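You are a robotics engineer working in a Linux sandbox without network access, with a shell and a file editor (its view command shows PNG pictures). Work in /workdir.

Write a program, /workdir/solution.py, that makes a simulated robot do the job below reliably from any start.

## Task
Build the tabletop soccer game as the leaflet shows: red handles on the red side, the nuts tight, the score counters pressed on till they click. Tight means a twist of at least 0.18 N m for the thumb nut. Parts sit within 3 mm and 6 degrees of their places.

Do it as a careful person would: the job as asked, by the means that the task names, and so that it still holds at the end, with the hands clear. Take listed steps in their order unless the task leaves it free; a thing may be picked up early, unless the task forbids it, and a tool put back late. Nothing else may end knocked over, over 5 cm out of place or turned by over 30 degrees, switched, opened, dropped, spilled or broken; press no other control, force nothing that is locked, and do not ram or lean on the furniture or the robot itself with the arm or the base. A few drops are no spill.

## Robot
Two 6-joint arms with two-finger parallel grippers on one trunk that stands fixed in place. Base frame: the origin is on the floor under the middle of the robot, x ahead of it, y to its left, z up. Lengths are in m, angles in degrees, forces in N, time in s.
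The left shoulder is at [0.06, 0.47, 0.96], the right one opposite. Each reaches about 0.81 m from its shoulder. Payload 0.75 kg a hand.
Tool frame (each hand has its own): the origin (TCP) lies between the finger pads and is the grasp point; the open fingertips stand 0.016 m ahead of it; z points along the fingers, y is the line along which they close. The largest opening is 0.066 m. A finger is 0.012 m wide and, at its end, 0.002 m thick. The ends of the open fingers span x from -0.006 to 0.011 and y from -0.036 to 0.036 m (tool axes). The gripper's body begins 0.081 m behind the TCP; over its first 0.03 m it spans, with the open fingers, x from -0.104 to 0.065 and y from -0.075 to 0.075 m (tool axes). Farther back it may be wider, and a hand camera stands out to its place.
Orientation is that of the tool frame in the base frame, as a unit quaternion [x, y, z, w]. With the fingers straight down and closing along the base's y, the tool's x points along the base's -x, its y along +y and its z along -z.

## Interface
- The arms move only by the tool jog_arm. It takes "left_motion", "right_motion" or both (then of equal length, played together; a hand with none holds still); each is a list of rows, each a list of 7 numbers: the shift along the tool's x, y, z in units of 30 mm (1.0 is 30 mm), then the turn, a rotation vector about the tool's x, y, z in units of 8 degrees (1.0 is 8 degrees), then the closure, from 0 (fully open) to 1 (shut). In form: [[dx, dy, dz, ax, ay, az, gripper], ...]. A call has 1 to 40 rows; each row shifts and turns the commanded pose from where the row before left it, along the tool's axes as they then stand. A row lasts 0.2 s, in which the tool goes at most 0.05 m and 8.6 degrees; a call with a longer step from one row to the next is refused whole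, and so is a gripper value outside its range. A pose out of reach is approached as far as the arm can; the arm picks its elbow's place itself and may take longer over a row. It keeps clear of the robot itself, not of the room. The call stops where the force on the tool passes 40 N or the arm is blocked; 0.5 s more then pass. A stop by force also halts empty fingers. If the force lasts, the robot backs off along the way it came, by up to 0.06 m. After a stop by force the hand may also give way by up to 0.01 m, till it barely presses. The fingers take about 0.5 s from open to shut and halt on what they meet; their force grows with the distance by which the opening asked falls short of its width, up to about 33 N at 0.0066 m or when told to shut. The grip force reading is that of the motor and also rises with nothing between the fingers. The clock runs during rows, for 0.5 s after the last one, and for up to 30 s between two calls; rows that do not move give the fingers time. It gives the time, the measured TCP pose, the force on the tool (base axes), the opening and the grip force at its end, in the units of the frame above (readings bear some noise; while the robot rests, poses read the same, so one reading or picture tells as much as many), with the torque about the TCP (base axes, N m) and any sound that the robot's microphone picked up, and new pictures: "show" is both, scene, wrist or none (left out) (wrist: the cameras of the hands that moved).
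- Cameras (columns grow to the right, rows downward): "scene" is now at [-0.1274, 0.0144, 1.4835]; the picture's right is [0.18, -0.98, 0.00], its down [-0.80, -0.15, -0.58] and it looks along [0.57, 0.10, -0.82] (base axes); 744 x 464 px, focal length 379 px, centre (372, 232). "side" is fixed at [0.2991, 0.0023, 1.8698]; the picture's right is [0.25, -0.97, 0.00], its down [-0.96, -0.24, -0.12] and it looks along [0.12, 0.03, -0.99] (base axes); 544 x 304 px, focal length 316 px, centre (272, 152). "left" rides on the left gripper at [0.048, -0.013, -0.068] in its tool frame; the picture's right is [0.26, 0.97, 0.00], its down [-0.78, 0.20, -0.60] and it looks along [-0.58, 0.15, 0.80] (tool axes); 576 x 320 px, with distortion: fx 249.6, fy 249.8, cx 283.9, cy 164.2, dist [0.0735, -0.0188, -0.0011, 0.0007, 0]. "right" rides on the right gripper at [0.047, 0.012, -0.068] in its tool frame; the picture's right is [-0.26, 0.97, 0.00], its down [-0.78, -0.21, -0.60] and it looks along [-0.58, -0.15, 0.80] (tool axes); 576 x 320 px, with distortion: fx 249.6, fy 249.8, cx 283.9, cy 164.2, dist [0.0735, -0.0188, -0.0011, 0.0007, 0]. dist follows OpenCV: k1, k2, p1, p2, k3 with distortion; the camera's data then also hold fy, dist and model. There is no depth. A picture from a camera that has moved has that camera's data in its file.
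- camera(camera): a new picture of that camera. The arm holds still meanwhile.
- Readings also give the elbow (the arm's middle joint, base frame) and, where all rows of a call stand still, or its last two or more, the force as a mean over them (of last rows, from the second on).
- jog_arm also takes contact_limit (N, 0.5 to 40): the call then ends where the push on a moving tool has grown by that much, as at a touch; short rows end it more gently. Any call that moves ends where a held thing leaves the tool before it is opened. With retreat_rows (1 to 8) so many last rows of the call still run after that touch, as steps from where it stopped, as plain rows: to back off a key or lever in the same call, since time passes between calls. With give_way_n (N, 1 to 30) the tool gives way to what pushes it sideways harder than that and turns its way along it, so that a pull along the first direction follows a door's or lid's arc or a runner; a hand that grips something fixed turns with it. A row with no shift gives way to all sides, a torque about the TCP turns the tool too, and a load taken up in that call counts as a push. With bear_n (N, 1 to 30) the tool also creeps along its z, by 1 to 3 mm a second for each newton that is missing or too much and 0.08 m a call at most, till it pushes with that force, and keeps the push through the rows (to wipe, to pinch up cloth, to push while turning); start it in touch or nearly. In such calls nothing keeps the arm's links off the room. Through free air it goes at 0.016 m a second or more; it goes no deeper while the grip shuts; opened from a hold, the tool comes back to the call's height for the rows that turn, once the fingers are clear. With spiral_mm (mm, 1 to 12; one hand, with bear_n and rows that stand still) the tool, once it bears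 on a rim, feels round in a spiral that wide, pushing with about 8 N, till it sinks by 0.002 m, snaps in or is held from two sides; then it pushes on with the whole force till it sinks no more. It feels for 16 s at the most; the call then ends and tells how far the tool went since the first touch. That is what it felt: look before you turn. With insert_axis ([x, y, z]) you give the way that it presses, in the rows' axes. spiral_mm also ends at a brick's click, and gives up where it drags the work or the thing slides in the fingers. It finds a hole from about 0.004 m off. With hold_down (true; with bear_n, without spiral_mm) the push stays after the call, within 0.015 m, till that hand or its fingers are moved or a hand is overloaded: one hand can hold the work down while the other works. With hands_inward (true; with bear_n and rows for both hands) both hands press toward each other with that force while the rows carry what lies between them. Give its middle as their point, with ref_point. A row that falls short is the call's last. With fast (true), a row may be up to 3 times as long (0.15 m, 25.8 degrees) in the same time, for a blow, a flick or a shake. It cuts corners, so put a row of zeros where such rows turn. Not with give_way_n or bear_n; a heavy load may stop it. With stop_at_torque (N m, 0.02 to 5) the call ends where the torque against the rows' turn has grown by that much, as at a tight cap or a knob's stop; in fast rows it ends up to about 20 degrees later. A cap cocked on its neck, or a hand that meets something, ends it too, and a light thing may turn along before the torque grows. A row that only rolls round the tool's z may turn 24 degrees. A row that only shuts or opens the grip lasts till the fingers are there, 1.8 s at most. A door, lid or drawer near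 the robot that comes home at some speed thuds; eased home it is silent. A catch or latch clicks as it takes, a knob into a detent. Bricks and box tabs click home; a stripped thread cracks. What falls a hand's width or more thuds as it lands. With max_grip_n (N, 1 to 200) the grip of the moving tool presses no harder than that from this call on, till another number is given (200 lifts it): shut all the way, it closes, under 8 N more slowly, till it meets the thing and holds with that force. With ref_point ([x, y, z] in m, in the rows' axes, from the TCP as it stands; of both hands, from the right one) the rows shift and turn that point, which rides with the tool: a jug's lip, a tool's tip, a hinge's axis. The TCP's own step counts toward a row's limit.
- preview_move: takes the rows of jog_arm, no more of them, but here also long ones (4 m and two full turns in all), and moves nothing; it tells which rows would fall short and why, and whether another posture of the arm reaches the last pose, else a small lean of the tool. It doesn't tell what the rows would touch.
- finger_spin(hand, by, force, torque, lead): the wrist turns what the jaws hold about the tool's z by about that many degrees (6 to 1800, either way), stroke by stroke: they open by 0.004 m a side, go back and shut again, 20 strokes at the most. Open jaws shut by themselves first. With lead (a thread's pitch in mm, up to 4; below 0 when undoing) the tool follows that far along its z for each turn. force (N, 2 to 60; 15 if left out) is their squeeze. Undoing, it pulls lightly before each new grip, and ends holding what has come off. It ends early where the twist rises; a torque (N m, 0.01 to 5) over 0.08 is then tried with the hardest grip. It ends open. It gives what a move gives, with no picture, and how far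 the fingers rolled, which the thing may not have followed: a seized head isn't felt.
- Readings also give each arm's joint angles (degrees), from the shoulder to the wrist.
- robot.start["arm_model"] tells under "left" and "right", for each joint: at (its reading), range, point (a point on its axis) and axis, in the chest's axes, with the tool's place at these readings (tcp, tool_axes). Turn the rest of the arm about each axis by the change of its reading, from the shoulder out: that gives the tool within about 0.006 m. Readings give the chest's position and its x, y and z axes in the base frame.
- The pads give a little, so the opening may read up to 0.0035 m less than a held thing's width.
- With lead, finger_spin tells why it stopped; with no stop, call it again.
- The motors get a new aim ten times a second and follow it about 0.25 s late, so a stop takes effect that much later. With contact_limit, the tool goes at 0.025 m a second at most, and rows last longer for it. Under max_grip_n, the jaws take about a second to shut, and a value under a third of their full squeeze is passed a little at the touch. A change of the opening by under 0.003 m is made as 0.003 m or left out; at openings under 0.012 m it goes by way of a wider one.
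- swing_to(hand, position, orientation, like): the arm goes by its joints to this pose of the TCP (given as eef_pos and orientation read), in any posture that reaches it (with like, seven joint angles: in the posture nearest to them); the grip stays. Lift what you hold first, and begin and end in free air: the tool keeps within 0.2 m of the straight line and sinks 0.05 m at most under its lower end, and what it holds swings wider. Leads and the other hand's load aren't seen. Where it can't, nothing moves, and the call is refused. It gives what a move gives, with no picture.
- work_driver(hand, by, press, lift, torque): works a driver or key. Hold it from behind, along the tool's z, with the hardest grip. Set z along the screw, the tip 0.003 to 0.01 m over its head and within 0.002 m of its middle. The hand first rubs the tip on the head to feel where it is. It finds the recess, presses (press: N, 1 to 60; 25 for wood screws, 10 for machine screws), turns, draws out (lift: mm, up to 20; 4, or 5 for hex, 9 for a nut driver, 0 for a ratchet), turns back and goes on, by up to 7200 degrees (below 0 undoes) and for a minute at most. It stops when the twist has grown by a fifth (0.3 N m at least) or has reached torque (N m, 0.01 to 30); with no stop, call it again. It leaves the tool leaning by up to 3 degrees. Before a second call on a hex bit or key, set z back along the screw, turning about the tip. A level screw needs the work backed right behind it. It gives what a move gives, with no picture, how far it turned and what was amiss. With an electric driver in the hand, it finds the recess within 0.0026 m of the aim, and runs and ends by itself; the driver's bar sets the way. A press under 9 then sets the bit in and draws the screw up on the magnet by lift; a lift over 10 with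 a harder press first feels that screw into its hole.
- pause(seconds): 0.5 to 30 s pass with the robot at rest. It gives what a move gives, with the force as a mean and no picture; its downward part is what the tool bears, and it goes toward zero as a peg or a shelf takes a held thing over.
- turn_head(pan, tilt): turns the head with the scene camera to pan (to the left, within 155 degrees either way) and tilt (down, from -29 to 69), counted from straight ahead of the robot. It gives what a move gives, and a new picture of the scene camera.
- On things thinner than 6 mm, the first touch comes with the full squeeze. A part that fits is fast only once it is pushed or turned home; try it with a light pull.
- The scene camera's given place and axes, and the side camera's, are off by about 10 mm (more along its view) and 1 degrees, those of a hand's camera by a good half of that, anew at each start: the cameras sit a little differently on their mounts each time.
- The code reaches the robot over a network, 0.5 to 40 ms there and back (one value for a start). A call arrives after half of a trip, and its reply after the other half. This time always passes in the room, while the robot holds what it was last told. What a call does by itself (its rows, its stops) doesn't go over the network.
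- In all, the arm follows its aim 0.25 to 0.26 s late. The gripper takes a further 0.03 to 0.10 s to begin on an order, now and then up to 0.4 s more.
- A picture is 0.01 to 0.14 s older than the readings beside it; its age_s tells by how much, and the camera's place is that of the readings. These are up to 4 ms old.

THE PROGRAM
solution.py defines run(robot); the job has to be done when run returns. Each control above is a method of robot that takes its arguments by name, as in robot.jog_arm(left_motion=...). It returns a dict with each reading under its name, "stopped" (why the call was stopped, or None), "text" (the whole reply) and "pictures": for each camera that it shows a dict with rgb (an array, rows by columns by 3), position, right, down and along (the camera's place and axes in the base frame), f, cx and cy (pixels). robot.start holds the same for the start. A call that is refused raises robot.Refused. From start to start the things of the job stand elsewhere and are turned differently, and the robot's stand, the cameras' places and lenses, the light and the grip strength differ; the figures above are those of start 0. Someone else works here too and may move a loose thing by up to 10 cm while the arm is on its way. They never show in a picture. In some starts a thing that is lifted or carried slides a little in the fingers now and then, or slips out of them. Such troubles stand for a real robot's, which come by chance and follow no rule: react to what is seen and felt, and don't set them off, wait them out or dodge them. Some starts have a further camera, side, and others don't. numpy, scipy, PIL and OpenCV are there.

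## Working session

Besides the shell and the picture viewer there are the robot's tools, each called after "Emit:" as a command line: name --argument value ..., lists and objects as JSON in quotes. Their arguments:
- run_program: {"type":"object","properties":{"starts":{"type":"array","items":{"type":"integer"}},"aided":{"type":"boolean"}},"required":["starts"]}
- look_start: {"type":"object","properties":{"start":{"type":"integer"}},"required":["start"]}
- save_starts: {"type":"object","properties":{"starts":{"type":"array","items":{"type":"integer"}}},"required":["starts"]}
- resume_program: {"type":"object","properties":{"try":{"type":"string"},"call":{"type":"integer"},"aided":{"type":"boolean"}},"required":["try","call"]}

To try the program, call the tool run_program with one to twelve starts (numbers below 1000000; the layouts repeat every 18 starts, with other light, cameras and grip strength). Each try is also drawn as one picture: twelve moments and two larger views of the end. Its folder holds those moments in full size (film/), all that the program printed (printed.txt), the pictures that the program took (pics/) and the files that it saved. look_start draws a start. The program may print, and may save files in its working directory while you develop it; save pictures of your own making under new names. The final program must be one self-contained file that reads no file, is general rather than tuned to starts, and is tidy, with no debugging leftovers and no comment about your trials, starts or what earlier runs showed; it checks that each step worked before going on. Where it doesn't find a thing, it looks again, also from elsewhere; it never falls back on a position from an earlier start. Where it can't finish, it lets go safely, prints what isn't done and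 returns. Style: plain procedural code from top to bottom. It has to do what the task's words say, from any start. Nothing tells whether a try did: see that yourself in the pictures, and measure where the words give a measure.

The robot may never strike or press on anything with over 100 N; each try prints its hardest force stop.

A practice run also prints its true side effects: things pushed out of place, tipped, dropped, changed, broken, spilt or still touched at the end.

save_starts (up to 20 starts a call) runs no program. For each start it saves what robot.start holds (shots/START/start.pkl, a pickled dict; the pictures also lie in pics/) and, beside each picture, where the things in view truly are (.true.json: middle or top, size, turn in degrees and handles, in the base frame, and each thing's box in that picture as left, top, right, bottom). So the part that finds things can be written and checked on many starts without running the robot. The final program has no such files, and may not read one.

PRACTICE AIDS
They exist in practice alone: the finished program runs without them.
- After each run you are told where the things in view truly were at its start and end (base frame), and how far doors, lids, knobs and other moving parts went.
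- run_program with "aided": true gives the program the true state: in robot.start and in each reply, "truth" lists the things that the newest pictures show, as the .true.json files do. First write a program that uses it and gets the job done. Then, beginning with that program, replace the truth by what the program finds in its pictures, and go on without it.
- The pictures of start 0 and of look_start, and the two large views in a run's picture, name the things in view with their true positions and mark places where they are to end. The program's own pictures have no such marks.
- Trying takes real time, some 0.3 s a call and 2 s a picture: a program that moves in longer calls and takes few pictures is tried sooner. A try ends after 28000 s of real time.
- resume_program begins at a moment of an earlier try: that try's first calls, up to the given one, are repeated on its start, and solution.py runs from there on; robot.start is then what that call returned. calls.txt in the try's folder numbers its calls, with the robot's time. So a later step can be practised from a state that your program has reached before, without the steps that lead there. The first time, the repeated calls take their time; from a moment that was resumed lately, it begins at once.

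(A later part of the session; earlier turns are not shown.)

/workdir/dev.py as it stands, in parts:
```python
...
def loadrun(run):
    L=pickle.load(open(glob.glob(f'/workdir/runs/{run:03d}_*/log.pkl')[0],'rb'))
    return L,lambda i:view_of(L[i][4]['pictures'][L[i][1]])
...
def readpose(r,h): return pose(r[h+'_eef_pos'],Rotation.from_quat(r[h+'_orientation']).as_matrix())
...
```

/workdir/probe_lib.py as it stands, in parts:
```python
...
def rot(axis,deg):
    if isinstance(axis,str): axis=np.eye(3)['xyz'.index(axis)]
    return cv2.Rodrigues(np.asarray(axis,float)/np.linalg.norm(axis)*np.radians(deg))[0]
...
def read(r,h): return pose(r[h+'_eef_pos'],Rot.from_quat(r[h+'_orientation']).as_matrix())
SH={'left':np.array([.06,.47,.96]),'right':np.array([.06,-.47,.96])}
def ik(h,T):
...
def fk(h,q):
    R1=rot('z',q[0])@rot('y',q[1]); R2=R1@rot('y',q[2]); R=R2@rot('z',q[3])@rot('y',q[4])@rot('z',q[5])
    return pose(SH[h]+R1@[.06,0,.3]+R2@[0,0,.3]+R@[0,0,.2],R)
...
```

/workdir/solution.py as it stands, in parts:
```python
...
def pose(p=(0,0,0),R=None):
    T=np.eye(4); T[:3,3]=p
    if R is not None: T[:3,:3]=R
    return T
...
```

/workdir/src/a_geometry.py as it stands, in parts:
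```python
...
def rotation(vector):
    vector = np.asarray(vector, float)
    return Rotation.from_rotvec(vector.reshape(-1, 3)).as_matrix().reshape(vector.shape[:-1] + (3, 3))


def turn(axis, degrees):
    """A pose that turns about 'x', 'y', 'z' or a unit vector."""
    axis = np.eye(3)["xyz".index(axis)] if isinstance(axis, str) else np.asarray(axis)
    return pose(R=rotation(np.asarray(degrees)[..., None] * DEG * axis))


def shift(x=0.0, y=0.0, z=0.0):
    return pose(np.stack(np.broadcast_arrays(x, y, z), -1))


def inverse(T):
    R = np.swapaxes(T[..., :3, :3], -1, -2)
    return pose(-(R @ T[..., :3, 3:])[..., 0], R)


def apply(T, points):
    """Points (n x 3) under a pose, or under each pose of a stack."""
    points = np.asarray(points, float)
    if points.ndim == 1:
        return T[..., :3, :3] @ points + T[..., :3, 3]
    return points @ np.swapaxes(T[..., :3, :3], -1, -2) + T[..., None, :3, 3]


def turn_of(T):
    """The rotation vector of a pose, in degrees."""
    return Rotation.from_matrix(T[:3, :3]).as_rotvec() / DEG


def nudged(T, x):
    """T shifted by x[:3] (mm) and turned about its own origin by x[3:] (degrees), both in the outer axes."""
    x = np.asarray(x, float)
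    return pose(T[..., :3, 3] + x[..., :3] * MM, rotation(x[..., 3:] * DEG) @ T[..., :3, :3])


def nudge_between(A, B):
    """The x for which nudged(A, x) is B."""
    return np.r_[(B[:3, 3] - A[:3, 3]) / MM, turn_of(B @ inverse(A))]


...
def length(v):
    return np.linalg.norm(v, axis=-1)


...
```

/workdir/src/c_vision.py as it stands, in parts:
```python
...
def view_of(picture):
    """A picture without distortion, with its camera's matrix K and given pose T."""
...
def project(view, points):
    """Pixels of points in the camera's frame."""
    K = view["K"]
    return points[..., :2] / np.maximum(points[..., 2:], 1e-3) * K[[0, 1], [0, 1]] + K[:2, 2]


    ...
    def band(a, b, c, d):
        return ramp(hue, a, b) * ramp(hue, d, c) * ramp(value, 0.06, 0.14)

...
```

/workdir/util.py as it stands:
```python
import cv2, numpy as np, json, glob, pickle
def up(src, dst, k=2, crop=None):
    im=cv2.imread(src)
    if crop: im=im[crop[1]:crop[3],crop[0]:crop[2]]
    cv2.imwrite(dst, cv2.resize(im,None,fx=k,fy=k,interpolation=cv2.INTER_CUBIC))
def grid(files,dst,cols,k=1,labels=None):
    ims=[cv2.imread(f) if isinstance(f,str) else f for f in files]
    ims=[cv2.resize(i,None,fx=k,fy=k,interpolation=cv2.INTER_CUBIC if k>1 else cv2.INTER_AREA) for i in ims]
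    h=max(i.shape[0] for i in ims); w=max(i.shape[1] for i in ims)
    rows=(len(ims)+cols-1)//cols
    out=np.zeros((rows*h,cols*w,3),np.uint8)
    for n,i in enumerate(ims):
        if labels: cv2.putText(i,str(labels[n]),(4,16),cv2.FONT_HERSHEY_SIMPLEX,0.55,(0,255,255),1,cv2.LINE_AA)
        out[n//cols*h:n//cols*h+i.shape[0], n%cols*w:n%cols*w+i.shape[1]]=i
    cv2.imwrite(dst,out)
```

View /workdir/v/a.png

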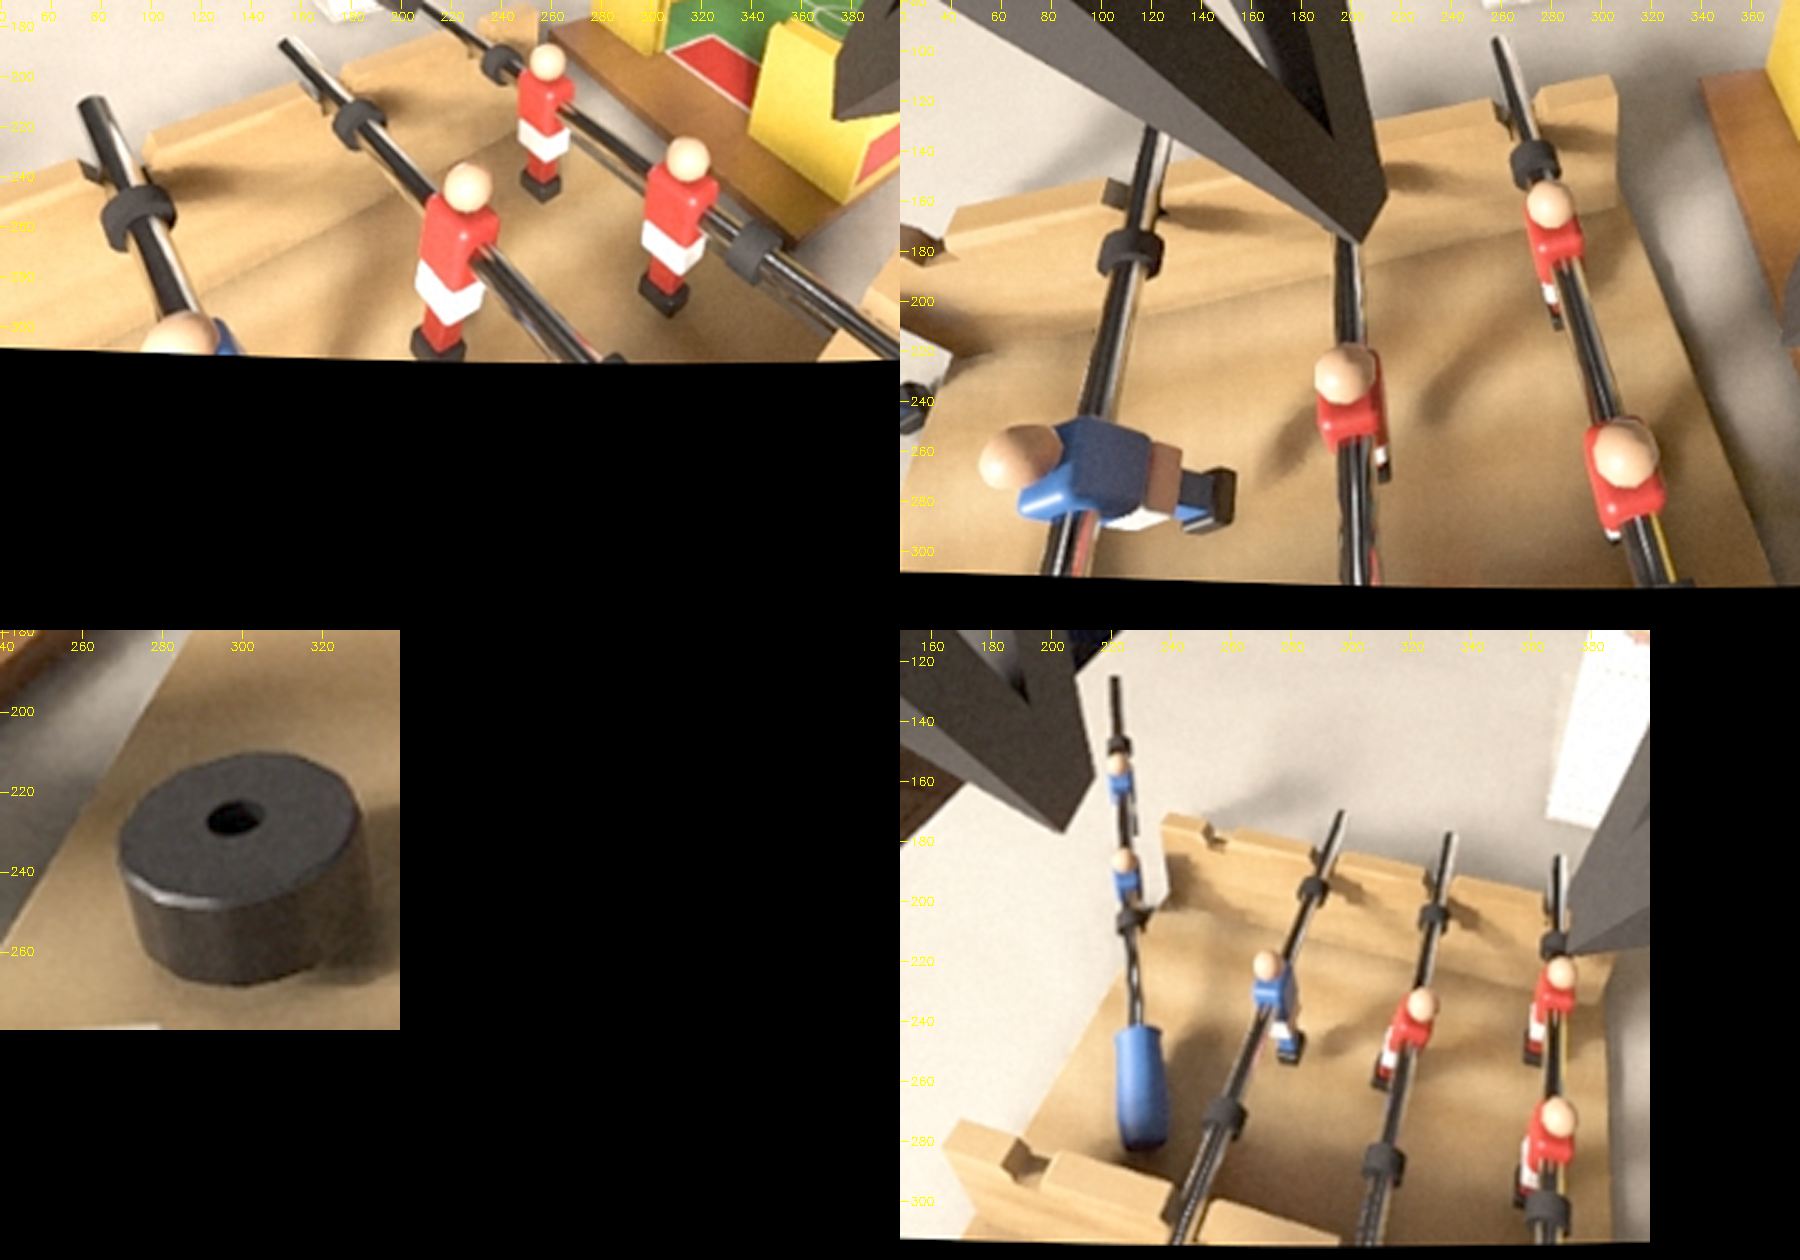

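```bash
cd /workdir; cat > t.py <<'E'
from dev import *
import probe_lib as pl
for s in range(18):
    st=pickle.load(open(f'shots/{s}/start.pkl','rb'))
    print(s,st['chest position'],st['chest axes'][0],st['left_eef_pos'],st['right_eef_pos'],st['head pan, tilt'],np.round(st['pictures']['scene']['position'],3),st['pictures']['scene']['f'])
print(st.keys()); print({k:v for k,v in st['pictures']['left'].items() if k!='rgb'}); print(st['arm_model']['left'])
def load(q):
    a=np.radians([q[1],q[1]+q[2]]); T=pl.fk('right',q); r=pl.rot('z',q[0])[:,0]; z=T[:3,2]
    l6=-(np.cross(z,UP)@(pl.rot('z',q[0])@pl.rot('y',q[1]+q[2])@pl.rot('z',q[3]))[:,1])
    return (T[:3,3]-.1*z-pl.SH['right'])@r, .3*np.sin(a[1])+.1*z@r, l6
for run in (4,6,7):
  L,V=loadrun(run)
  for h in ('right','left'):
    rows=[]
    for i in range(1,len(L)):
        if L[i][1]!=h or L[i-1][1]!=h or L[i][0]!='go' or L[i][4]['stopped'] or 'short' in L[i][4]['text']: continue
        if run==7 and i>2: continue
        c,c0,q=pl.ik(h,L[i][2]),pl.ik(h,L[i-1][2]),pl.ik(h,pl.read(L[i][4],h))
        if c is None or c0 is None or q is None: continue
        rows.append((c-c0,q-c,load(c)))
    if len(rows)<8: continue
    dc,e,l=map(np.array,zip(*rows))
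    for j in range(6):
        o=''
        for sg in (1,-1):
            k=dc[:,j]*sg>(3.5 if j==1 else 2)
            if k.sum()<3: continue
            x={1:l[:,0],2:l[:,1],4:l[:,2]}.get(j)
            if x is None: o+=f'  {sg:+d}: {e[k,j].mean():.2f} sd {e[k,j].std():.2f} n{k.sum()}'
            else:
                p=np.polyfit(x[k],e[k,j],1); o+=f'  {sg:+d}: {p[1]:.2f}+{p[0]:.2f}x (x {x[k].min():.2f}..{x[k].max():.2f}) mean {e[k,j].mean():.2f} sd {(e[k,j]-np.polyval(p,x[k])).std():.2f} n{k.sum()}'
        print(run,h,j,o)
E
python3 t.py
```

```text
0 [0.0002, -0.0002, 0.9599] [1.0, 0.0, 0.0] [0.2659, 0.1168, 1.0864] [0.3082, -0.1745, 1.0653] [10.2, 54.8] [-0.13  0.01  1.48] 378.8
1 [-0.0002, 0.0001, 0.96] [1.0, 0.0, 0.0] [0.3407, 0.0961, 1.0017] [0.4581, -0.3512, 0.9874] [13.7, 56.3] [-0.13  0.02  1.48] 363.5
2 [0.0, -0.0, 0.9601] [1.0, 0.0, 0.0] [0.3241, 0.1433, 1.0048] [0.3104, -0.7325, 1.0087] [8.4, 59.0] [-0.13  0.01  1.48] 325.6
3 [0.0, 0.0001, 0.9599] [1.0, 0.0, 0.0] [0.3507, 0.0516, 0.9987] [0.36, -0.213, 1.0122] [-6.7, 47.1] [-0.12 -0.01  1.5 ] 338.2
4 [0.0001, 0.0001, 0.9599] [1.0, 0.0, 0.0] [0.3376, 0.1072, 1.0075] [0.3619, -0.209, 0.9911] [14.5, 59.6] [-0.14  0.02  1.48] 303.8
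5 [-0.0001, -0.0, 0.96] [1.0, 0.0, 0.0] [0.2641, 0.1209, 1.0811] [0.3213, -0.1489, 1.011] [9.6, 57.6] [-0.13  0.01  1.48] 338.5
6 [0.0, 0.0002, 0.9601] [1.0, 0.0, 0.0] [0.334, 0.2524, 1.0645] [0.3411, -0.0951, 0.9933] [5.4, 60.6] [-0.13  0.01  1.48] 307.7
7 [0.0, 0.0, 0.9601] [1.0, 0.0, 0.0] [0.3234, 0.1443, 1.0062] [0.3337, -0.1174, 1.0127] [20.0, 52.1] [-0.13  0.03  1.49] 336.9
8 [0.0001, -0.0001, 0.96] [1.0, 0.0004, 0.0] [0.3408, 0.0963, 1.034] [0.3123, -0.1673, 1.0599] [2.6, 51.4] [-0.12  0.    1.49] 363.4
9 [-0.0, 0.0001, 0.96] [1.0, 0.0, 0.0] [0.3209, 0.15, 1.0503] [0.319, -0.1544, 1.0677] [13.5, 60.0] [-0.14  0.02  1.48] 312.8
10 [0.0001, 0.0, 0.96] [1.0, 0.0, 0.0] [0.2769, 0.0868, 1.083] [0.4522, -0.3152, 1.0217] [5.2, 41.8] [-0.11  0.01  1.5 ] 362.5
11 [0.0, -0.0, 0.9601] [1.0, 0.0004, 0.0] [0.3368, 0.11, 1.0288] [0.3127, -0.1657, 1.0626] [7.1, 52.6] [-0.12  0.01  1.49] 340.4
12 [0.0001, 0.0, 0.9601] [1.0, 0.0, 0.0] [0.3968, 0.1308, 0.9662] [0.3178, -0.1565, 1.0397] [10.1, 58.3] [-0.13  0.01  1.48] 361.6
13 [-0.0, -0.0002, 0.96] [1.0, 0.0, 0.0] [0.3245, 0.1423, 0.9939] [0.3136, -0.1652, 1.0533] [-2.1, 38.5] [-0.11 -0.    1.51] 295.2
14 [0.0002, -0.0001, 0.96] [1.0, 0.0, 0.0] [0.3324, 0.1223, 1.0408] [0.2987, -0.1903, 1.0844] [0.1, 58.8] [-0.13  0.    1.48] 305.2
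15 [-0.0001, -0.0001, 0.9599] [1.0, 0.0004, 0.0] [0.3473, 0.0701, 1.0313] [0.3403, -0.244, 1.0788] [2.8, 46.7] [-0.12  0.    1.5 ] 314.7
16 [0.0001, 0.0, 0.9601] [1.0, 0.0004, 0.0] [0.3433, 0.0875, 1.0393] [0.3637, -0.2064, 1.0398] [9.3, 52.6] [-0.12  0.01  1.49] 341.5
17 [-0.0, 0.0, 0.96] [1.0, 0.0, 0.0] [0.281, 0.0728, 1.082] [0.3082, -0.734, 0.99] [6.1, 45.6] [-0.12  0.01  1.5 ] 303.3
dict_keys(['stopped', 'text', 'clock', 'left_eef_pos', 'left_orientation', 'left_ft_force', 'left_wrist_torque', 'left_opening', 'left_grasp_force', 'left_joint angles', 'left_elbow', 'right_eef_pos', 'right_orientation', 'right_ft_force', 'right_wrist_torque', 'right_opening', 'right_grasp_force', 'right_joint angles', 'right_elbow', 'chest position', 'chest axes', 'head pan, tilt', 'pictures', 'arm_model'])
{'position': array([0.23, 0.06, 1.15]), 'right': array([-0.26,  0.97,  0.01]), 'down': array([0.78, 0.2 , 0.59]), 'along': array([ 0.57,  0.16, -0.81]), 'f': 249.6, 'cx': 283.9, 'cy': 164.2, 'fy': 249.8, 'dist': array([ 0.07, -0.02, -0.  ,  0.  ,  0.  ]), 'model': 'radial', 'age_s': 0.048}
{'at': [60.89, 21.25, 0.0, 56.44, 0.04, 103.08, 60.81], 'range': [[-175.0, 175.0], [-104.0, 70.0], [0.0, 0.0], [2.0, 178.0], [-175.0, 175.0], [-105.0, 126.0], [-175.0, 175.0]], 'point': [[0.06, 0.47, -0.0481], [0.06, 0.47, 0.0], [0.06, 0.47, 0.0], [0.1399, 0.3265, 0.258], [0.235, 0.1558, 0.3006], [0.2825, 0.0704, 0.3219], [0.2818, 0.0716, 0.2172]], 'axis': [[0.0, 0.0, -1.0], [0.8737, 0.4865, 0.0], [0.0, 0.0, 0.0], [0.8737, 0.4865, 0.0], [-0.4754, 0.8536, -0.2131], [0.8737, 0.4864, -0.0007], [0.0072, -0.0115, 0.9999]], 'slides': [False, False, False, False, False, False, False], 'tcp': [0.2811, 0.0727, 0.1222], 'tool_axes': [[-1.0, 0.0007, 0.0064], [0.0007, 0.9999, 0.0115], [-0.0064, 0.0115, -0.9999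]]}Traceback (most recent call last):
  File "/workdir/t.py", line 18, in <module>
    c,c0,q=pl.ik(h,L[i][2]),pl.ik(h,L[i-1][2]),pl.ik(h,pl.read(L[i][4],h))
           ~~~~~^^^^^^^^^^^
  File "/workdir/probe_lib.py", line 18, in ik
    w=T[:3,3]-0.2*T[:3,2]-SH[h]
      ~^^^^^^
IndexError: too many indices for array: array is 1-dimensional, but 2 were indexed
```

```bash
cd /workdir; sed -i 's/for run in (4,6,7)/for run in (5,6)/; s/^for s in range(18)/for s in range(1)/; /^print(st.keys/d' t.py; python3 t.py; python3 - <<'E'
import pickle
st=pickle.load(open('/workdir/shots/3/start.pkl','rb')); p=st['pictures']['left']; print([list(map(float,p[k])) for k in ('position','right','down','along')],st['left_orientation'],st['left_eef_pos']); print(st['text'])
E
```

```text
0 [0.0002, -0.0002, 0.9599] [1.0, 0.0, 0.0] [0.2659, 0.1168, 1.0864] [0.3082, -0.1745, 1.0653] [10.2, 54.8] [-0.13  0.01  1.48] 378.8
[[0.3029, 0.0378, 1.0673], [-0.2557, 0.9667, 0.0137], [0.7803, 0.1979, 0.5933], [0.5707, 0.1623, -0.8049]] [0.0, 1.0, 0.006, -0.003] [0.3507, 0.0516, 0.9987]
clock: 0.0
left_eef_pos: [0.3507, 0.0516, 0.9987]
left_orientation: [0.0, 1.0, 0.006, -0.003]
left_ft_force: [-0.3, 0.8, -0.7]
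left_wrist_torque: [0.03, 0.01, -0.02]
left_opening: 0.0659
left_grasp_force: 0.1
left_joint angles: [55.2, 32.9, 0.0, 53.5, 0.0, 94.4, 55.2]
left_elbow: [0.181, 0.2949, 1.18]
right_eef_pos: [0.36, -0.213, 1.0122]
right_orientation: [-0.001, 1.0, -0.004, -0.004]
right_ft_force: [-0.9, -1.1, -0.4]
right_wrist_torque: [0.0, 0.02, 0.04]
right_opening: 0.0659
right_grasp_force: 0.1
right_joint angles: [40.6, 7.8, 0.0, 89.3, 0.0, 83.6, 40.5]
right_elbow: [0.136, -0.4052, 1.2489]
chest position: [0.0, 0.0001, 0.9599]
chest axes: [[1.0, 0.0, 0.0], [0.0, 1.0, 0.0], [0.0, 0.0, 1.0]]
head pan, tilt: [-6.7, 47.1]Traceback (most recent call last):
  File "/workdir/t.py", line 17, in <module>
    c,c0,q=pl.ik(h,L[i][2]),pl.ik(h,L[i-1][2]),pl.ik(h,pl.read(L[i][4],h))
           ~~~~~^^^^^^^^^^^
  File "/workdir/probe_lib.py", line 18, in ik
    w=T[:3,3]-0.2*T[:3,2]-SH[h]
      ~^^^^^^
IndexError: too many indices for array: array is 1-dimensional, but 2 were indexed
```

```bash
cd /workdir; sed -i 's/^  L,V=loadrun(run)/  L,V=loadrun(run); L=[(a,b,c if np.ndim(c)==2 else pl.pose(c,d),d,e) for a,b,c,d,e in L]/; s/for run in (5,6)/for run in (4,5,6)/' t.py; python3 t.py
```

```text
0 [0.0002, -0.0002, 0.9599] [1.0, 0.0, 0.0] [0.2659, 0.1168, 1.0864] [0.3082, -0.1745, 1.0653] [10.2, 54.8] [-0.13  0.01  1.48] 378.8
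4 right 0   +1: -0.16 sd 0.16 n9  -1: 0.01 sd 0.31 n8
4 right 1   +1: -1.74+2.13x (x 0.44..0.52) mean -0.71 sd 0.44 n9  -1: -2.55+5.35x (x 0.27..0.47) mean -0.63 sd 1.11 n9
4 right 2   +1: -0.98+2.01x (x 0.16..0.31) mean -0.50 sd 0.37 n9  -1: -1.85+7.49x (x 0.27..0.34) mean 0.32 sd 0.40 n8
4 right 3   +1: 0.13 sd 0.91 n8  -1: 0.06 sd 0.87 n9
4 right 4   +1: -0.00+-0.45x (x -0.33..0.48) mean -0.00 sd 0.38 n10  -1: 0.35+0.38x (x -0.49..0.57) mean 0.33 sd 0.31 n8
4 right 5   +1: -0.25 sd 0.79 n10  -1: -0.03 sd 0.88 n8
4 left 0   +1: 0.17 sd 0.40 n5  -1: 0.17 sd 0.14 n3
4 left 1   +1: -0.69+0.77x (x 0.41..0.50) mean -0.33 sd 0.13 n4  -1: -1.12+5.40x (x 0.24..0.44) mean 0.81 sd 0.87 n4
4 left 2   +1: -1.49+6.03x (x 0.24..0.33) mean 0.26 sd 0.35 n5  -1: 0.82+-1.09x (x 0.27..0.31) mean 0.51 sd 0.02 n3
4 left 3   +1: -0.67 sd 0.80 n3  -1: -0.98 sd 0.34 n4
4 left 4   +1: -0.24+-1.92x (x -0.26..-0.00) mean -0.07 sd 0.13 n3  -1: -0.16+1.18x (x -0.21..0.49) mean 0.11 sd 0.28 n5
4 left 5   +1: 0.44 sd 0.37 n4  -1: 0.57 sd 0.67 n4
6 right 0   +1: -0.12 sd 0.07 n6  -1: 0.21 sd 0.14 n10
6 right 1   +1: -0.69+1.44x (x 0.52..0.59) mean 0.11 sd 0.09 n5  -1: -0.12+5.03x (x 0.30..0.55) mean 2.04 sd 0.11 n9
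6 right 2   +1: -2.88+8.51x (x 0.30..0.34) mean -0.18 sd 0.17 n9  -1: 1.71+-1.74x (x 0.31..0.34) mean 1.14 sd 0.33 n10
6 right 3   +1: -0.33 sd 0.20 n10  -1: 0.20 sd 0.29 n6
6 right 4   +1: -0.08+-0.28x (x -0.00..0.46) mean -0.14 sd 0.24 n11  -1: -0.83+2.90x (x 0.27..0.55) mean 0.32 sd 0.21 n7
6 right 5   +1: -0.21 sd 0.14 n9  -1: 0.15 sd 0.20 n10
6 left 0   +1: -0.20 sd 0.07 n7  -1: 0.27 sd 0.10 n10
6 left 1   +1: 0.71+-1.04x (x 0.41..0.56) mean 0.22 sd 0.12 n7  -1: 0.32+4.24x (x 0.30..0.49) mean 1.96 sd 0.10 n10
6 left 2   +1: 0.54+-1.85x (x 0.29..0.32) mean -0.02 sd 0.22 n11  -1: 7.44+-20.83x (x 0.30..0.33) mean 0.87 sd 0.32 n7
6 left 3   +1: -0.38 sd 0.27 n9  -1: 0.21 sd 0.21 n9
6 left 4   +1: -0.54+1.16x (x -0.00..0.42) mean -0.30 sd 0.22 n9  -1: -0.11+0.89x (x -0.04..0.47) mean 0.13 sd 0.18 n9
6 left 5   +1: -0.15 sd 0.35 n8  -1: 0.46 sd 0.23 n10
```

```bash
cd /workdir; cat > src/b_arms.py <<'E'


# ---------------------------------------------------------------- the arms

TABLE = 0.74
HANDS = ("left", "right")
SIDE = {"left": 1, "right": -1}
OPEN = 0.066
UPPER_ARM, FOREARM, WRIST_TO_TCP = np.hypot(0.06, 0.3), 0.3, 0.2
ELBOW_BEND = np.arctan2(0.06, 0.3) / DEG

STATE = {}  # the robot, its last reply and what is known about the table
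ARMS = {}   # for each hand: the commanded pose, the grip, what it holds, and its calibration


def shoulder(hand):
    return np.array([0.06, 0.47 * SIDE[hand], 0.96])


def arm_pose(hand, q):
    """The tool's pose at the six moving joints' angles."""
    q = np.asarray(q, float)
    T = pose(shoulder(hand)) @ turn("z", q[..., 0]) @ turn("y", q[..., 1]) @ shift(0.06, 0, 0.3) @ turn("y", q[..., 2])
    return T @ shift(z=FOREARM) @ turn("z", q[..., 3]) @ turn("y", q[..., 4]) @ turn("z", q[..., 5]) @ shift(z=WRIST_TO_TCP)


def arm_joints(hand, T):
    """The joint angles for a pose of the tool; beyond reach, those of the stretched arm."""
    wrist = T[..., :3, 3] - WRIST_TO_TCP * T[..., :3, 2] - shoulder(hand)
    d = np.clip(length(wrist), 0.1, UPPER_ARM + FOREARM - 1e-6)
    swing = np.arctan2(wrist[..., 1], wrist[..., 0]) / DEG
    slope = np.arccos(wrist[..., 2] / length(wrist))
    upper = (slope - np.arccos((UPPER_ARM ** 2 + d * d - FOREARM ** 2) / (2 * UPPER_ARM * d))) / DEG - ELBOW_BEND
    fore = (slope + np.arccos((FOREARM ** 2 + d * d - UPPER_ARM ** 2) / (2 * FOREARM * d))) / DEG
    M = inverse(turn("z", swing) @ turn("y", fore)) @ T
    return np.stack([swing, upper, fore - upper, np.arctan2(M[..., 1, 2], M[..., 0, 2]) / DEG,
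                     np.arccos(M[..., 2, 2].clip(-1, 1)) / DEG, np.arctan2(M[..., 2, 1], -M[..., 2, 0]) / DEG], -1)


def strain(hand, T):
    """0 for a comfortable posture, more near the arm's limits, infinite beyond them."""
    q = arm_joints(hand, T)
    margins = np.stack([(64 - q[..., 1]) / 15, (q[..., 2] - 32) / 25, (165 - q[..., 2]) / 15, (115 - np.abs(q[..., 3])) / 40,
                        (q[..., 4] - 14) / 16, (120 - q[..., 4]) / 12, (166 - np.abs(q[..., 5])) / 25], -1)
    return np.where(margins.min(-1) > 0, np.square(1 - margins.clip(0, 1)).sum(-1), np.inf)


def call(control, **arguments):
    STATE["reply"] = getattr(STATE["robot"], control)(**arguments)
    return STATE["reply"]


def read_pose(hand):
    reply = STATE["reply"]
    return pose(reply[hand + "_eef_pos"], Rotation.from_quat(reply[hand + "_orientation"]).as_matrix())


def read_joints(hand):
    return arm_joints(hand, read_pose(hand))


def opening(hand):
    return STATE["reply"][hand + "_opening"]


def tool_pose(hand):
    """Where the tool truly is: the readings with the joints' calibrated offsets."""
    return arm_pose(hand, read_joints(hand) + ARMS[hand]["offsets"])


def joints_for(hand, T):
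    """The readings at which the tool truly is at T."""
    return arm_joints(hand, T) - ARMS[hand]["offsets"]


def lags(hand, q):
    """Reading minus command of each joint (friction and weight) while its angle grows, and while it shrinks."""
    out = length(apply(arm_pose(hand, q), [0, 0, -0.1])[:2] - shoulder(hand)[:2])
    usual = [[-0.16, 0.2, -0.2, -0.3, -0.15, -0.2], [0.24, 0.2 + 4.4 * out, 0.95, 0.22, 0.4, 0.25]]
    return usual + ARMS[hand]["trim"]


def commands_for(hand, path, rest):
    """Commands that lead each joint through its friction along the path; at rest they lie amid the dead band."""
    arm, commands = ARMS[hand], []
    for q in path:
        moving = np.abs(q - arm["planned"]) > 0.04
        arm["way"] = np.where(moving, np.sign(q - arm["planned"]), arm["way"])
        arm["planned"] = np.where(moving, q, arm["planned"])
        growing, shrinking = lags(hand, q)
        middle = arm["planned"] - (growing + shrinking) / 2
        commands.append(middle + arm["way"] * (shrinking - growing) / 2)
    if rest:
        commands += [commands[-1]] * 3 + [middle]
    return arm_pose(hand, commands)


def rows_between(A, B, count, closure):
    D = inverse(A) @ B
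    steps = [np.eye(4)] + [pose(D[:3, 3] * k / count, rotation(turn_of(D) * DEG * k / count)) for k in range(1, count + 1)]
    steps = [inverse(a) @ b for a, b in zip(steps, steps[1:])]
    return [[*(S[:3, 3] / 0.03), *(turn_of(S) / 8), closure] for S in steps]


def after_row(T, row):
    return T @ pose(np.array(row[:3]) * 0.03, rotation(np.array(row[3:6]) * 8 * DEG))


def lose_aim(hand):
    """After a control has moved the hand by itself, the command is only known to lie near the reading."""
    ARMS[hand].update(aim=read_pose(hand), planned=read_joints(hand), way=np.zeros(6), lost=True)


def command(aims, **options):
    """Plays commanded poses, equally many for each hand given."""
    rows = {hand: [] for hand in aims}
    for step in zip(*aims.values()):
        moves = [inverse(ARMS[hand]["aim"]) @ T for hand, T in zip(aims, step)]
        count = int(max(max(length(D[:3, 3]) / 0.045, length(turn_of(D)) / 8) for D in moves)) + 1
        for hand, T in zip(aims, step):
            rows[hand] += rows_between(ARMS[hand]["aim"], T, count, ARMS[hand]["closure"])
            ARMS[hand]["aim"] = T
    for first in range(0, len(rows[hand]), 40):
        reply = call("jog_arm", **{hand + "_motion": rows[hand][first:first + 40] for hand in aims}, **options)
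        if reply["stopped"] or "short" in reply["text"]:
            for hand in aims:
                lose_aim(hand)
            raise RuntimeError("the arm was stopped: %s" % (reply["stopped"] or "a row fell short"))


def follow(paths, rest=True, free=True):
    """Leads the hands along paths of joint readings. Free moves teach how far the joints lag."""
    before = {hand: read_joints(hand) for hand in paths}
    for hand in paths:
        if free:
            ARMS[hand]["planned"] = before[hand]
    command({hand: commands_for(hand, path, rest) for hand, path in paths.items()})
    for hand, path in paths.items():
        arm = ARMS[hand]
        if free:
            miss = (read_joints(hand) - arm["planned"]).clip(-0.7, 0.7) * (np.abs(arm["planned"] - before[hand]) > 0.04)
            arm["trim"] = (arm["trim"] + miss * np.where(arm["way"] == [[1], [-1]], 0.7, 0.2)).clip(-2.5, 2.5)
        if rest:
            arm["way"] = np.zeros(6)


def eased(count):
    """Shares of a way that begin and end slowly."""
    u = np.arange(1, count + 1) / count
    return (u + u * u * (3 - 2 * u)) / 2


def line(A, B, step=12 * MM):
    """Poses along the straight way from A to B."""
    x = nudge_between(A, B)
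    return nudged(A, eased(int(max(length(x[:3]) * MM / step, length(x[3:]) / 4)) + 1)[:, None] * x)


def glide(hand, T, step=12 * MM, free=True):
    follow({hand: joints_for(hand, line(tool_pose(hand), T, step))}, free=free)


def settle(hand, T, within=0.7):
    """Brings the tool to T in free air, to within so many mm if it can."""
    for _ in range(4):
        glide(hand, T)
        miss = nudge_between(tool_pose(hand), T)
        if length(miss[:3]) < within and length(miss[3:]) < 0.4 * within:
            break


def feel(hand, T, give=2.0, step=2.0):
    """Goes straight to T in short steps until the tool stays `give` mm behind (about 3 N each). Gives the mm left."""
    start = tool_pose(hand)
    x = nudge_between(start, T)
    way = length(x[:3])
    ARMS[hand]["planned"] = read_joints(hand)
    count = int(way / step) + 1
    for k in range(1, count + 1):
        follow({hand: [joints_for(hand, nudged(start, x * k / count))]}, rest=False, free=False)
        left = nudge_between(tool_pose(hand), T)[:3] @ x[:3] / way
        if left - way * (1 - k / count) > give:
            break
    return left


def relax(hand):
    """Takes the push off the tool where it stands."""
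    ARMS[hand].update(planned=read_joints(hand), way=np.zeros(6))
    follow({hand: [read_joints(hand)]}, rest=False, free=False)


def set_opening(hand, width, force=200):
    ARMS[hand]["closure"] = float(np.clip(1 - width / OPEN, 0, 1))
    command({hand: [ARMS[hand]["aim"]] * 4}, max_grip_n=force)


def regain_aim(hand):
    """In free air: tells the arm to be where it is, so that its command is known again."""
    if ARMS[hand]["lost"]:
        q = read_joints(hand)
        T = arm_pose(hand, q - lags(hand, q).mean(0))
        call("swing_to", hand=hand, position=list(T[:3, 3]), orientation=list(Rotation.from_matrix(T[:3, :3]).as_quat()),
             like=list(STATE["reply"][hand + "_joint angles"]))
        ARMS[hand].update(aim=T, planned=q, lost=False)


def sweep(hand, A, B):
    """Joint angles along the way by the joints from tool pose A to B."""
    a, b = arm_joints(hand, A), arm_joints(hand, B)
    way = length(np.diff(arm_pose(hand, np.linspace(a, b, 9))[:, :3, 3], axis=0)).sum()
    return a + eased(int(max(way / 0.03, np.abs(b - a).max() / 6)) + 1)[:, None] * (b - a)


def pointing(heading, tilt, roll=0.0):
    """The tool's turn with the fingers leaning by `tilt` toward `heading`, then rolled about their own axis."""
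    return turn("z", heading) @ turn("y", 180 - np.asarray(tilt)) @ turn("z", roll)


def wake(robot):
    STATE.clear()
    STATE.update(robot=robot, reply=robot.start)
    for hand in HANDS:
        mount = inverse(read_pose(hand)) @ view_of(robot.start["pictures"][hand])["T"]
        ARMS[hand] = dict(offsets=np.zeros(6), trim=np.zeros((2, 6)), mount=mount, closure=0.0, holds=None, white=None)
        lose_aim(hand)
E
cat > probe2.py <<'E'
import pickle
np.set_printoptions(precision=2,suppress=True,linewidth=200)
LOG=[]
def snap(tag,cam):
    r=call('camera',camera=cam); LOG.append((tag,cam,None,None,r)); return r
def go(hand,T):
    follow({hand:sweep(hand,tool_pose(hand),T)-ARMS[hand]['offsets']})
def save(): pickle.dump(LOG,open('log.pkl','wb'))
def thing(r,name): return [t for t in r['truth'] if t['name']==name]
def aimed(hand,target,dist,R,ray=(-.1,0,1)):
    d=np.array(ray)/length(ray); return pose(np.array(target)-R[:3,:3]@(ARMS[hand]['mount'][:3,3]+d*dist))@R
def extra(r): return [l for l in r['text'].split('\n') if l and not l.startswith(('left','right','chest','head','clock'))]
E
cat > main.py <<'E'
def run(robot):
    wake(robot)
    for h in HANDS: regain_aim(h)
    for h in HANDS: go(h,shift(.3,SIDE[h]*.5,1.05)@pointing(0,0))
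    call('turn_head',pan=0,tilt=45)
    rng=np.random.default_rng(1)
    B=thing(robot.start,'soccer game box')[0]['centre']
    # gripper shape
    for roll in (0,90,-90):
        go('right',shift(.42,.0,1.1)@pointing(90,80,roll)); snap('grip','scene')
    go('right',shift(.3,-.5,1.05)@pointing(0,0))
    for h in HANDS:
        s=-SIDE[h]; n=0
        while n<14:
            tw=s*rng.uniform(0,100); R=pointing(tw,rng.uniform(0,40),rng.uniform(-130,130))
            T=aimed(h,[B[0],B[1]-s*rng.uniform(0,.08),.77],rng.uniform(.2,.27),R)
            if not np.isfinite(strain(h,T)) or T[2,3]<.89: continue
            path=arm_pose(h,sweep(h,tool_pose(h),T))[:,:3,3]
            if path[:,2].min()<.88 or path[:,0].max()>.58: continue
            go(h,T); e0=nudge_between(tool_pose(h),T); c=STATE['reply']['clock']
            if n%3==0: settle(h,T); print(h,e0,nudge_between(tool_pose(h),T),round(STATE['reply']['clock']-c,1))
            snap('box',h); n+=1
        print(ARMS[h]['trim'])
        if h=='left':
            R0=thing(robot.start,'red striker rod')[0]['centre']; R1=thing(robot.start,'blue striker rod')[0]['centre']
            for c in (R0,R1):
                for hd,tl,rl,d in [(0,0,0,.25),(0,20,0,.25),(-90,0,0,.22),(-90,25,0,.22),(90,0,0,.22),(60,25,0,.22),(-45,20,0,.22),(0,0,150,.25)]:
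                    T=aimed(h,c,d,pointing(hd,tl,rl),(-.2,0,1))
                    if np.isfinite(strain(h,T)): go(h,T); snap('rod',h)
        else:
            for t in thing(robot.start,'top rail')[:1]:
                for hd,tl,rl,d,dx in [(0,0,0,.25,0),(90,0,0,.22,0),(-90,10,0,.22,0),(0,20,0,.16,.1),(0,0,0,.16,-.1),(90,0,0,.16,-.1)]:
                    T=aimed(h,np.array(t['centre'])+[dx,0,0],d,pointing(hd,tl,rl),(-.2,0,1))
                    if np.isfinite(strain(h,T)): go(h,T); snap('rail',h)
        go(h,shift(.29,SIDE[h]*.05,.88)@pointing(0,0)) if np.isfinite(strain(h,shift(.29,SIDE[h]*.05,.88)@pointing(0,0))) else 0
        go(h,aimed(h,[.33,.08,.74],.22,pointing(s*90,10),(-.3,0,1)))
        for w in (.066,.04,.02,.008,.066): set_opening(h,w); snap('fingers',h)
        go(h,shift(.3,SIDE[h]*.5,1.05)@pointing(0,0))
    save()
E
cat src/*.py probe2.py main.py > solution.py
```

```text
(no output)
```

Emit:
run_program --starts '[14]' --aided true

```text
start 14: the program crashed; ended at 17 s after 7 calls; force stops 0; side effects: none; picture: runs/008_start14/film.png
truly, at the start (base frame, m): soccer game box middle [0.445, 0.08, 0.784], turned -90.0 degrees; red keeper rod middle [0.413, 0.375, 0.787], turned -99.0 degrees; blue striker rod middle [0.43, 0.48, 0.787], turned -99.0 degrees; red striker rod middle [0.404, 0.32, 0.787], turned -99.0 degrees; blue keeper rod middle [0.421, 0.426, 0.787], turned -99.0 degrees; red goal middle [0.533, -0.221, 0.783], turned -18.0 degrees; top rail middle [0.435, -0.298, 0.762], turned 0.0 degrees; blue goal middle [0.429, -0.226, 0.783], turned 99.0 degrees; top rail middle [0.435, -0.352, 0.762], turned 0.0 degrees; red score counter middle [0.351, -0.126, 0.756], turned 101.0 degrees; thumb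 nut middle [0.57, -0.147, 0.755], turned -90.0 degrees; thumb nut middle [0.51, -0.147, 0.755], turned -90.0 degrees; blue score counter middle [0.291, -0.231, 0.756], turned -7.0 degrees; thumb nut middle [0.61, -0.303, 0.749], turned -121.0 degrees; thumb nut middle [0.335, -0.195, 0.755], turned -98.0 degrees; soccer parts board middle [0.435, -0.25, 0.748], turned -90.0 degrees
truly, at the end (base frame, m): soccer game box middle [0.445, 0.08, 0.784], turned -90.0 degrees; red keeper rod middle [0.413, 0.375, 0.787], turned -99.0 degrees; blue striker rod middle [0.43, 0.48, 0.787], turned -99.0 degrees; red striker rod middle [0.404, 0.32, 0.787], turned -99.0 degrees; blue keeper rod middle [0.421, 0.426, 0.787], turned -99.0 degrees; red goal middle [0.533, -0.221, 0.783], turned -18.0 degrees; top rail middle [0.435, -0.298, 0.762], turned 0.0 degrees; blue goal middle [0.429, -0.226, 0.783], turned 99.0 degrees; top rail middle [0.435, -0.352, 0.762], turned 0.0 degrees; red score counter middle [0.351, -0.126, 0.756], turned 101.0 degrees; thumb nut middle [0.57, -0.147, 0.755], turned -90.0 degrees; thumb nut middle [0.51, -0.147, 0.755], turned -90.0 degrees; blue score counter middle [0.291, -0.231, 0.756], turned -7.0 degrees; thumb nut middle [0.61, -0.303, 0.749], turned -121.0 degrees; thumb nut middle [0.335, -0.195, 0.755], turned -98.0 degrees; rod rack middle [0.42, 0.4, 0.772], turned -99.0 degrees
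Traceback (most recent call last):
  File "solution.py", line 623, in run
    go('right',shift(.42,.0,1.1)@pointing(90,80,roll)); snap('grip','scene')
    ~~^^^^^^^^^^^^^^^^^^^^^^^^^^^^^^^^^^^^^^^^^^^^^^^^
  File "solution.py", line 608, in go
    follow({hand:sweep(hand,tool_pose(hand),T)-ARMS[hand]['offsets']})
                            ~~~~~~~~~^^^^^^
  File "solution.py", line 207, in tool_pose
    return arm_pose(hand, read_joints(hand) + ARMS[hand]["offsets"])
                          ~~~~~~~~~~~^^^^^^
  File "solution.py", line 198, in read_joints
    return arm_joints(hand, read_pose(hand))
                            ~~~~~~~~~^^^^^^
  File "solution.py", line 194, in read_pose
    return pose(reply[hand + "_eef_pos"], Rotation.from_quat(reply[hand + "_orientation"]).as_matrix())
                ~~~~~^^^^^^^^^^^^^^^^^^^
KeyError: 'right_eef_pos'
```

```bash
cd /workdir; python3 - <<'E'
s=open('probe2.py').read()
s=s.replace("    r=call('camera',camera=cam); LOG.append((tag,cam,None,None,r)); return r","""    if cam=='scene': r={**STATE['reply'],**STATE['robot'].camera(camera=cam)}
    else: command({cam:[ARMS[cam]['aim']]},show='wrist'); r=STATE['reply']
    LOG.append((tag,cam,None,None,r)); return r""")
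open('probe2.py','w').write(s)
E
cat src/*.py probe2.py main.py > solution.py
```

```text
(no output)
```

Emit:
run_program --starts '[14]' --aided true

```text
start 14: the program ran to its end; ended at 419 s after 170 calls; force stops 0; side effects: none; picture: runs/009_start14/film.png
truly, at the start (base frame, m): soccer game box middle [0.445, 0.08, 0.784], turned -90.0 degrees; red keeper rod middle [0.413, 0.375, 0.787], turned -99.0 degrees; blue striker rod middle [0.43, 0.48, 0.787], turned -99.0 degrees; red striker rod middle [0.404, 0.32, 0.787], turned -99.0 degrees; blue keeper rod middle [0.421, 0.426, 0.787], turned -99.0 degrees; red goal middle [0.533, -0.221, 0.783], turned -18.0 degrees; top rail middle [0.435, -0.298, 0.762], turned 0.0 degrees; blue goal middle [0.429, -0.226, 0.783], turned 99.0 degrees; top rail middle [0.435, -0.352, 0.762], turned 0.0 degrees; red score counter middle [0.351, -0.126, 0.756], turned 101.0 degrees; thumb nut middle [0.57, -0.147, 0.755], turned -90.0 degrees; thumb nut middle [0.51, -0.147, 0.755], turned -90.0 degrees; blue score counter middle [0.291, -0.231, 0.756], turned -7.0 degrees; thumb nut middle [0.61, -0.303, 0.749], turned -121.0 degrees; thumb nut middle [0.335, -0.195, 0.755], turned -98.0 degrees; soccer parts board middle [0.435, -0.25, 0.748], turned -90.0 degrees
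truly, at the end (base frame, m): soccer game box middle [0.445, 0.08, 0.784], turned -90.0 degrees; red keeper rod middle [0.413, 0.375, 0.787], turned -99.0 degrees; blue striker rod middle [0.43, 0.48, 0.787], turned -99.0 degrees; red striker rod middle [0.404, 0.32, 0.787], turned -99.0 degrees; blue keeper rod middle [0.421, 0.426, 0.787], turned -99.0 degrees; red goal middle [0.533, -0.221, 0.783], turned -18.0 degrees; top rail middle [0.435, -0.298, 0.762], turned 0.0 degrees; blue goal middle [0.429, -0.226, 0.783], turned 99.0 degrees; top rail middle [0.435, -0.352, 0.762], turned 0.0 degrees; red score counter middle [0.351, -0.126, 0.756], turned 101.0 degrees; thumb nut middle [0.57, -0.147, 0.755], turned -90.0 degrees; thumb nut middle [0.51, -0.147, 0.755], turned -90.0 degrees; blue score counter middle [0.291, -0.231, 0.756], turned -7.0 degrees; thumb nut middle [0.61, -0.303, 0.749], turned -121.0 degrees; thumb nut middle [0.335, -0.195, 0.755], turned -98.0 degrees; rod rack middle [0.42, 0.4, 0.772], turned -99.0 degrees
left [ 1.31  1.04 -1.4   0.19  0.    0.18] [-1.49  0.54 -0.9   0.12  0.26 -0.38] 6.1
left [-1.49 -0.91  2.17 -0.15  0.19 -0.03] [ 0.11  0.49 -0.43  0.02  0.06  0.08] 1.5
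left [-0.02 -0.65  0.12  0.02 -0.24  0.01] [ 0.18 -0.55  0.32  0.03 -0.08  0.01] 1.5
left [-0.98  0.42  0.54 -0.04  0.38 -0.07] [-0.98 -0.98  0.14 -0.13  0.23 -0.15] 6.3
left [-0.13 -0.08  0.48  0.18 -0.2  -0.35] [-0.53 -1.18  1.58 -0.22 -0.03 -0.26] 6.1
[[-0.07  0.23  0.14  0.11  0.36  0.05]
 [ 0.09  0.16 -0.63 -0.13 -0.52 -0.03]]
right [ 1.58 -2.42  0.33  0.   -0.38 -0.06] [ 0.38  0.38 -0.17  0.12 -0.14 -0.19] 3.2
right [-0.51 -1.43 -1.27 -0.22  0.43 -0.15] [ 0.59  0.07 -0.17 -0.13 -0.11  0.08] 6.2
right [-0.87  0.57  0.87  0.26  0.1   0.06] [ 0.03 -0.83 -0.13 -0.22  0.13 -0.04] 6.1
right [-1.4   2.23  0.82  0.05  0.17  0.34] [ 0.5   0.43 -0.08  0.1  -0.06  0.19] 3.0
right [-1.79  0.21 -0.64 -0.29  0.27  0.28] [-0.09 -0.19 -0.04  0.14 -0.13 -0.  ] 4.6
[[-0.01  0.31  0.4  -0.    0.06  0.04]
 [-0.08 -0.08 -0.07  0.45 -0.37  0.05]]
```

```bash
cd /workdir; cat runs/009*/printed.txt
```

```text
left [ 1.31  1.04 -1.4   0.19  0.    0.18] [-1.49  0.54 -0.9   0.12  0.26 -0.38] 6.1
left [-1.49 -0.91  2.17 -0.15  0.19 -0.03] [ 0.11  0.49 -0.43  0.02  0.06  0.08] 1.5
left [-0.02 -0.65  0.12  0.02 -0.24  0.01] [ 0.18 -0.55  0.32  0.03 -0.08  0.01] 1.5
left [-0.98  0.42  0.54 -0.04  0.38 -0.07] [-0.98 -0.98  0.14 -0.13  0.23 -0.15] 6.3
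left [-0.13 -0.08  0.48  0.18 -0.2  -0.35] [-0.53 -1.18  1.58 -0.22 -0.03 -0.26] 6.1
[[-0.07  0.23  0.14  0.11  0.36  0.05]
 [ 0.09  0.16 -0.63 -0.13 -0.52 -0.03]]
right [ 1.58 -2.42  0.33  0.   -0.38 -0.06] [ 0.38  0.38 -0.17  0.12 -0.14 -0.19] 3.2
right [-0.51 -1.43 -1.27 -0.22  0.43 -0.15] [ 0.59  0.07 -0.17 -0.13 -0.11  0.08] 6.2
right [-0.87  0.57  0.87  0.26  0.1   0.06] [ 0.03 -0.83 -0.13 -0.22  0.13 -0.04] 6.1
right [-1.4   2.23  0.82  0.05  0.17  0.34] [ 0.5   0.43 -0.08  0.1  -0.06  0.19] 3.0
right [-1.79  0.21 -0.64 -0.29  0.27  0.28] [-0.09 -0.19 -0.04  0.14 -0.13 -0.  ] 4.6
[[-0.01  0.31  0.4  -0.    0.06  0.04]
 [-0.08 -0.08 -0.07  0.45 -0.37  0.05]]
```

```bash
cd /workdir; rm -f v/*.png; cat > t.py <<'E'
from dev import *
L,V=loadrun(9)
print([(i,l[0],l[1][0]) for i,l in enumerate(L)])
ims=[]
for i in range(3):
    v=V(i); T=readpose(L[i][4],'right'); k=3
    im=cv2.resize((255*(v['rgb'][:,:,::-1]/255)**.5).astype(np.uint8),None,fx=k,fy=k,interpolation=cv2.INTER_CUBIC)
    C=inverse(v['T'])@T
    ax=1 if i==0 else 0
    for a in np.arange(-100,101,20):
        for z in np.arange(-240,21,20):
            p=np.zeros(3); p[ax]=a; p[2]=z; u=(project(v,apply(C,p*MM))+.5)*k
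            cv2.circle(im,tuple(u.astype(int)),2 if a and z else 3,(0,255,255) if a>0 else (255,0,255),-1)
    u=project(v,apply(C,[0,0,-.1]))*k; u=u.astype(int)
    ims.append(im[max(u[1]-250,0):u[1]+250,u[0]-330:u[0]+300].copy())
grid(ims,'v/a.png',3)
E
python3 t.py
```

```text
[(0, 'grip', 's'), (1, 'grip', 's'), (2, 'grip', 's'), (3, 'box', 'l'), (4, 'box', 'l'), (5, 'box', 'l'), (6, 'box', 'l'), (7, 'box', 'l'), (8, 'box', 'l'), (9, 'box', 'l'), (10, 'box', 'l'), (11, 'box', 'l'), (12, 'box', 'l'), (13, 'box', 'l'), (14, 'box', 'l'), (15, 'box', 'l'), (16, 'box', 'l'), (17, 'rod', 'l'), (18, 'rod', 'l'), (19, 'rod', 'l'), (20, 'rod', 'l'), (21, 'rod', 'l'), (22, 'rod', 'l'), (23, 'rod', 'l'), (24, 'rod', 'l'), (25, 'rod', 'l'), (26, 'rod', 'l'), (27, 'rod', 'l'), (28, 'rod', 'l'), (29, 'rod', 'l'), (30, 'rod', 'l'), (31, 'rod', 'l'), (32, 'rod', 'l'), (33, 'fingers', 'l'), (34, 'fingers', 'l'), (35, 'fingers', 'l'), (36, 'fingers', 'l'), (37, 'fingers', 'l'), (38, 'box', 'r'), (39, 'box', 'r'), (40, 'box', 'r'), (41, 'box', 'r'), (42, 'box', 'r'), (43, 'box', 'r'), (44, 'box', 'r'), (45, 'box', 'r'), (46, 'box', 'r'), (47, 'box', 'r'), (48, 'box', 'r'), (49, 'box', 'r'), (50, 'box', 'r'), (51, 'box', 'r'), (52, 'rail', 'r'), (53, 'rail', 'r'), (54, 'rail', 'r'), (55, 'rail', 'r'), (56, 'rail', 'r'), (57, 'rail', 'r'), (58, 'fingers', 'r'), (59, 'fingers', 'r'), (60, 'fingers', 'r'), (61, 'fingers', 'r'), (62, 'fingers', 'r')]
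```

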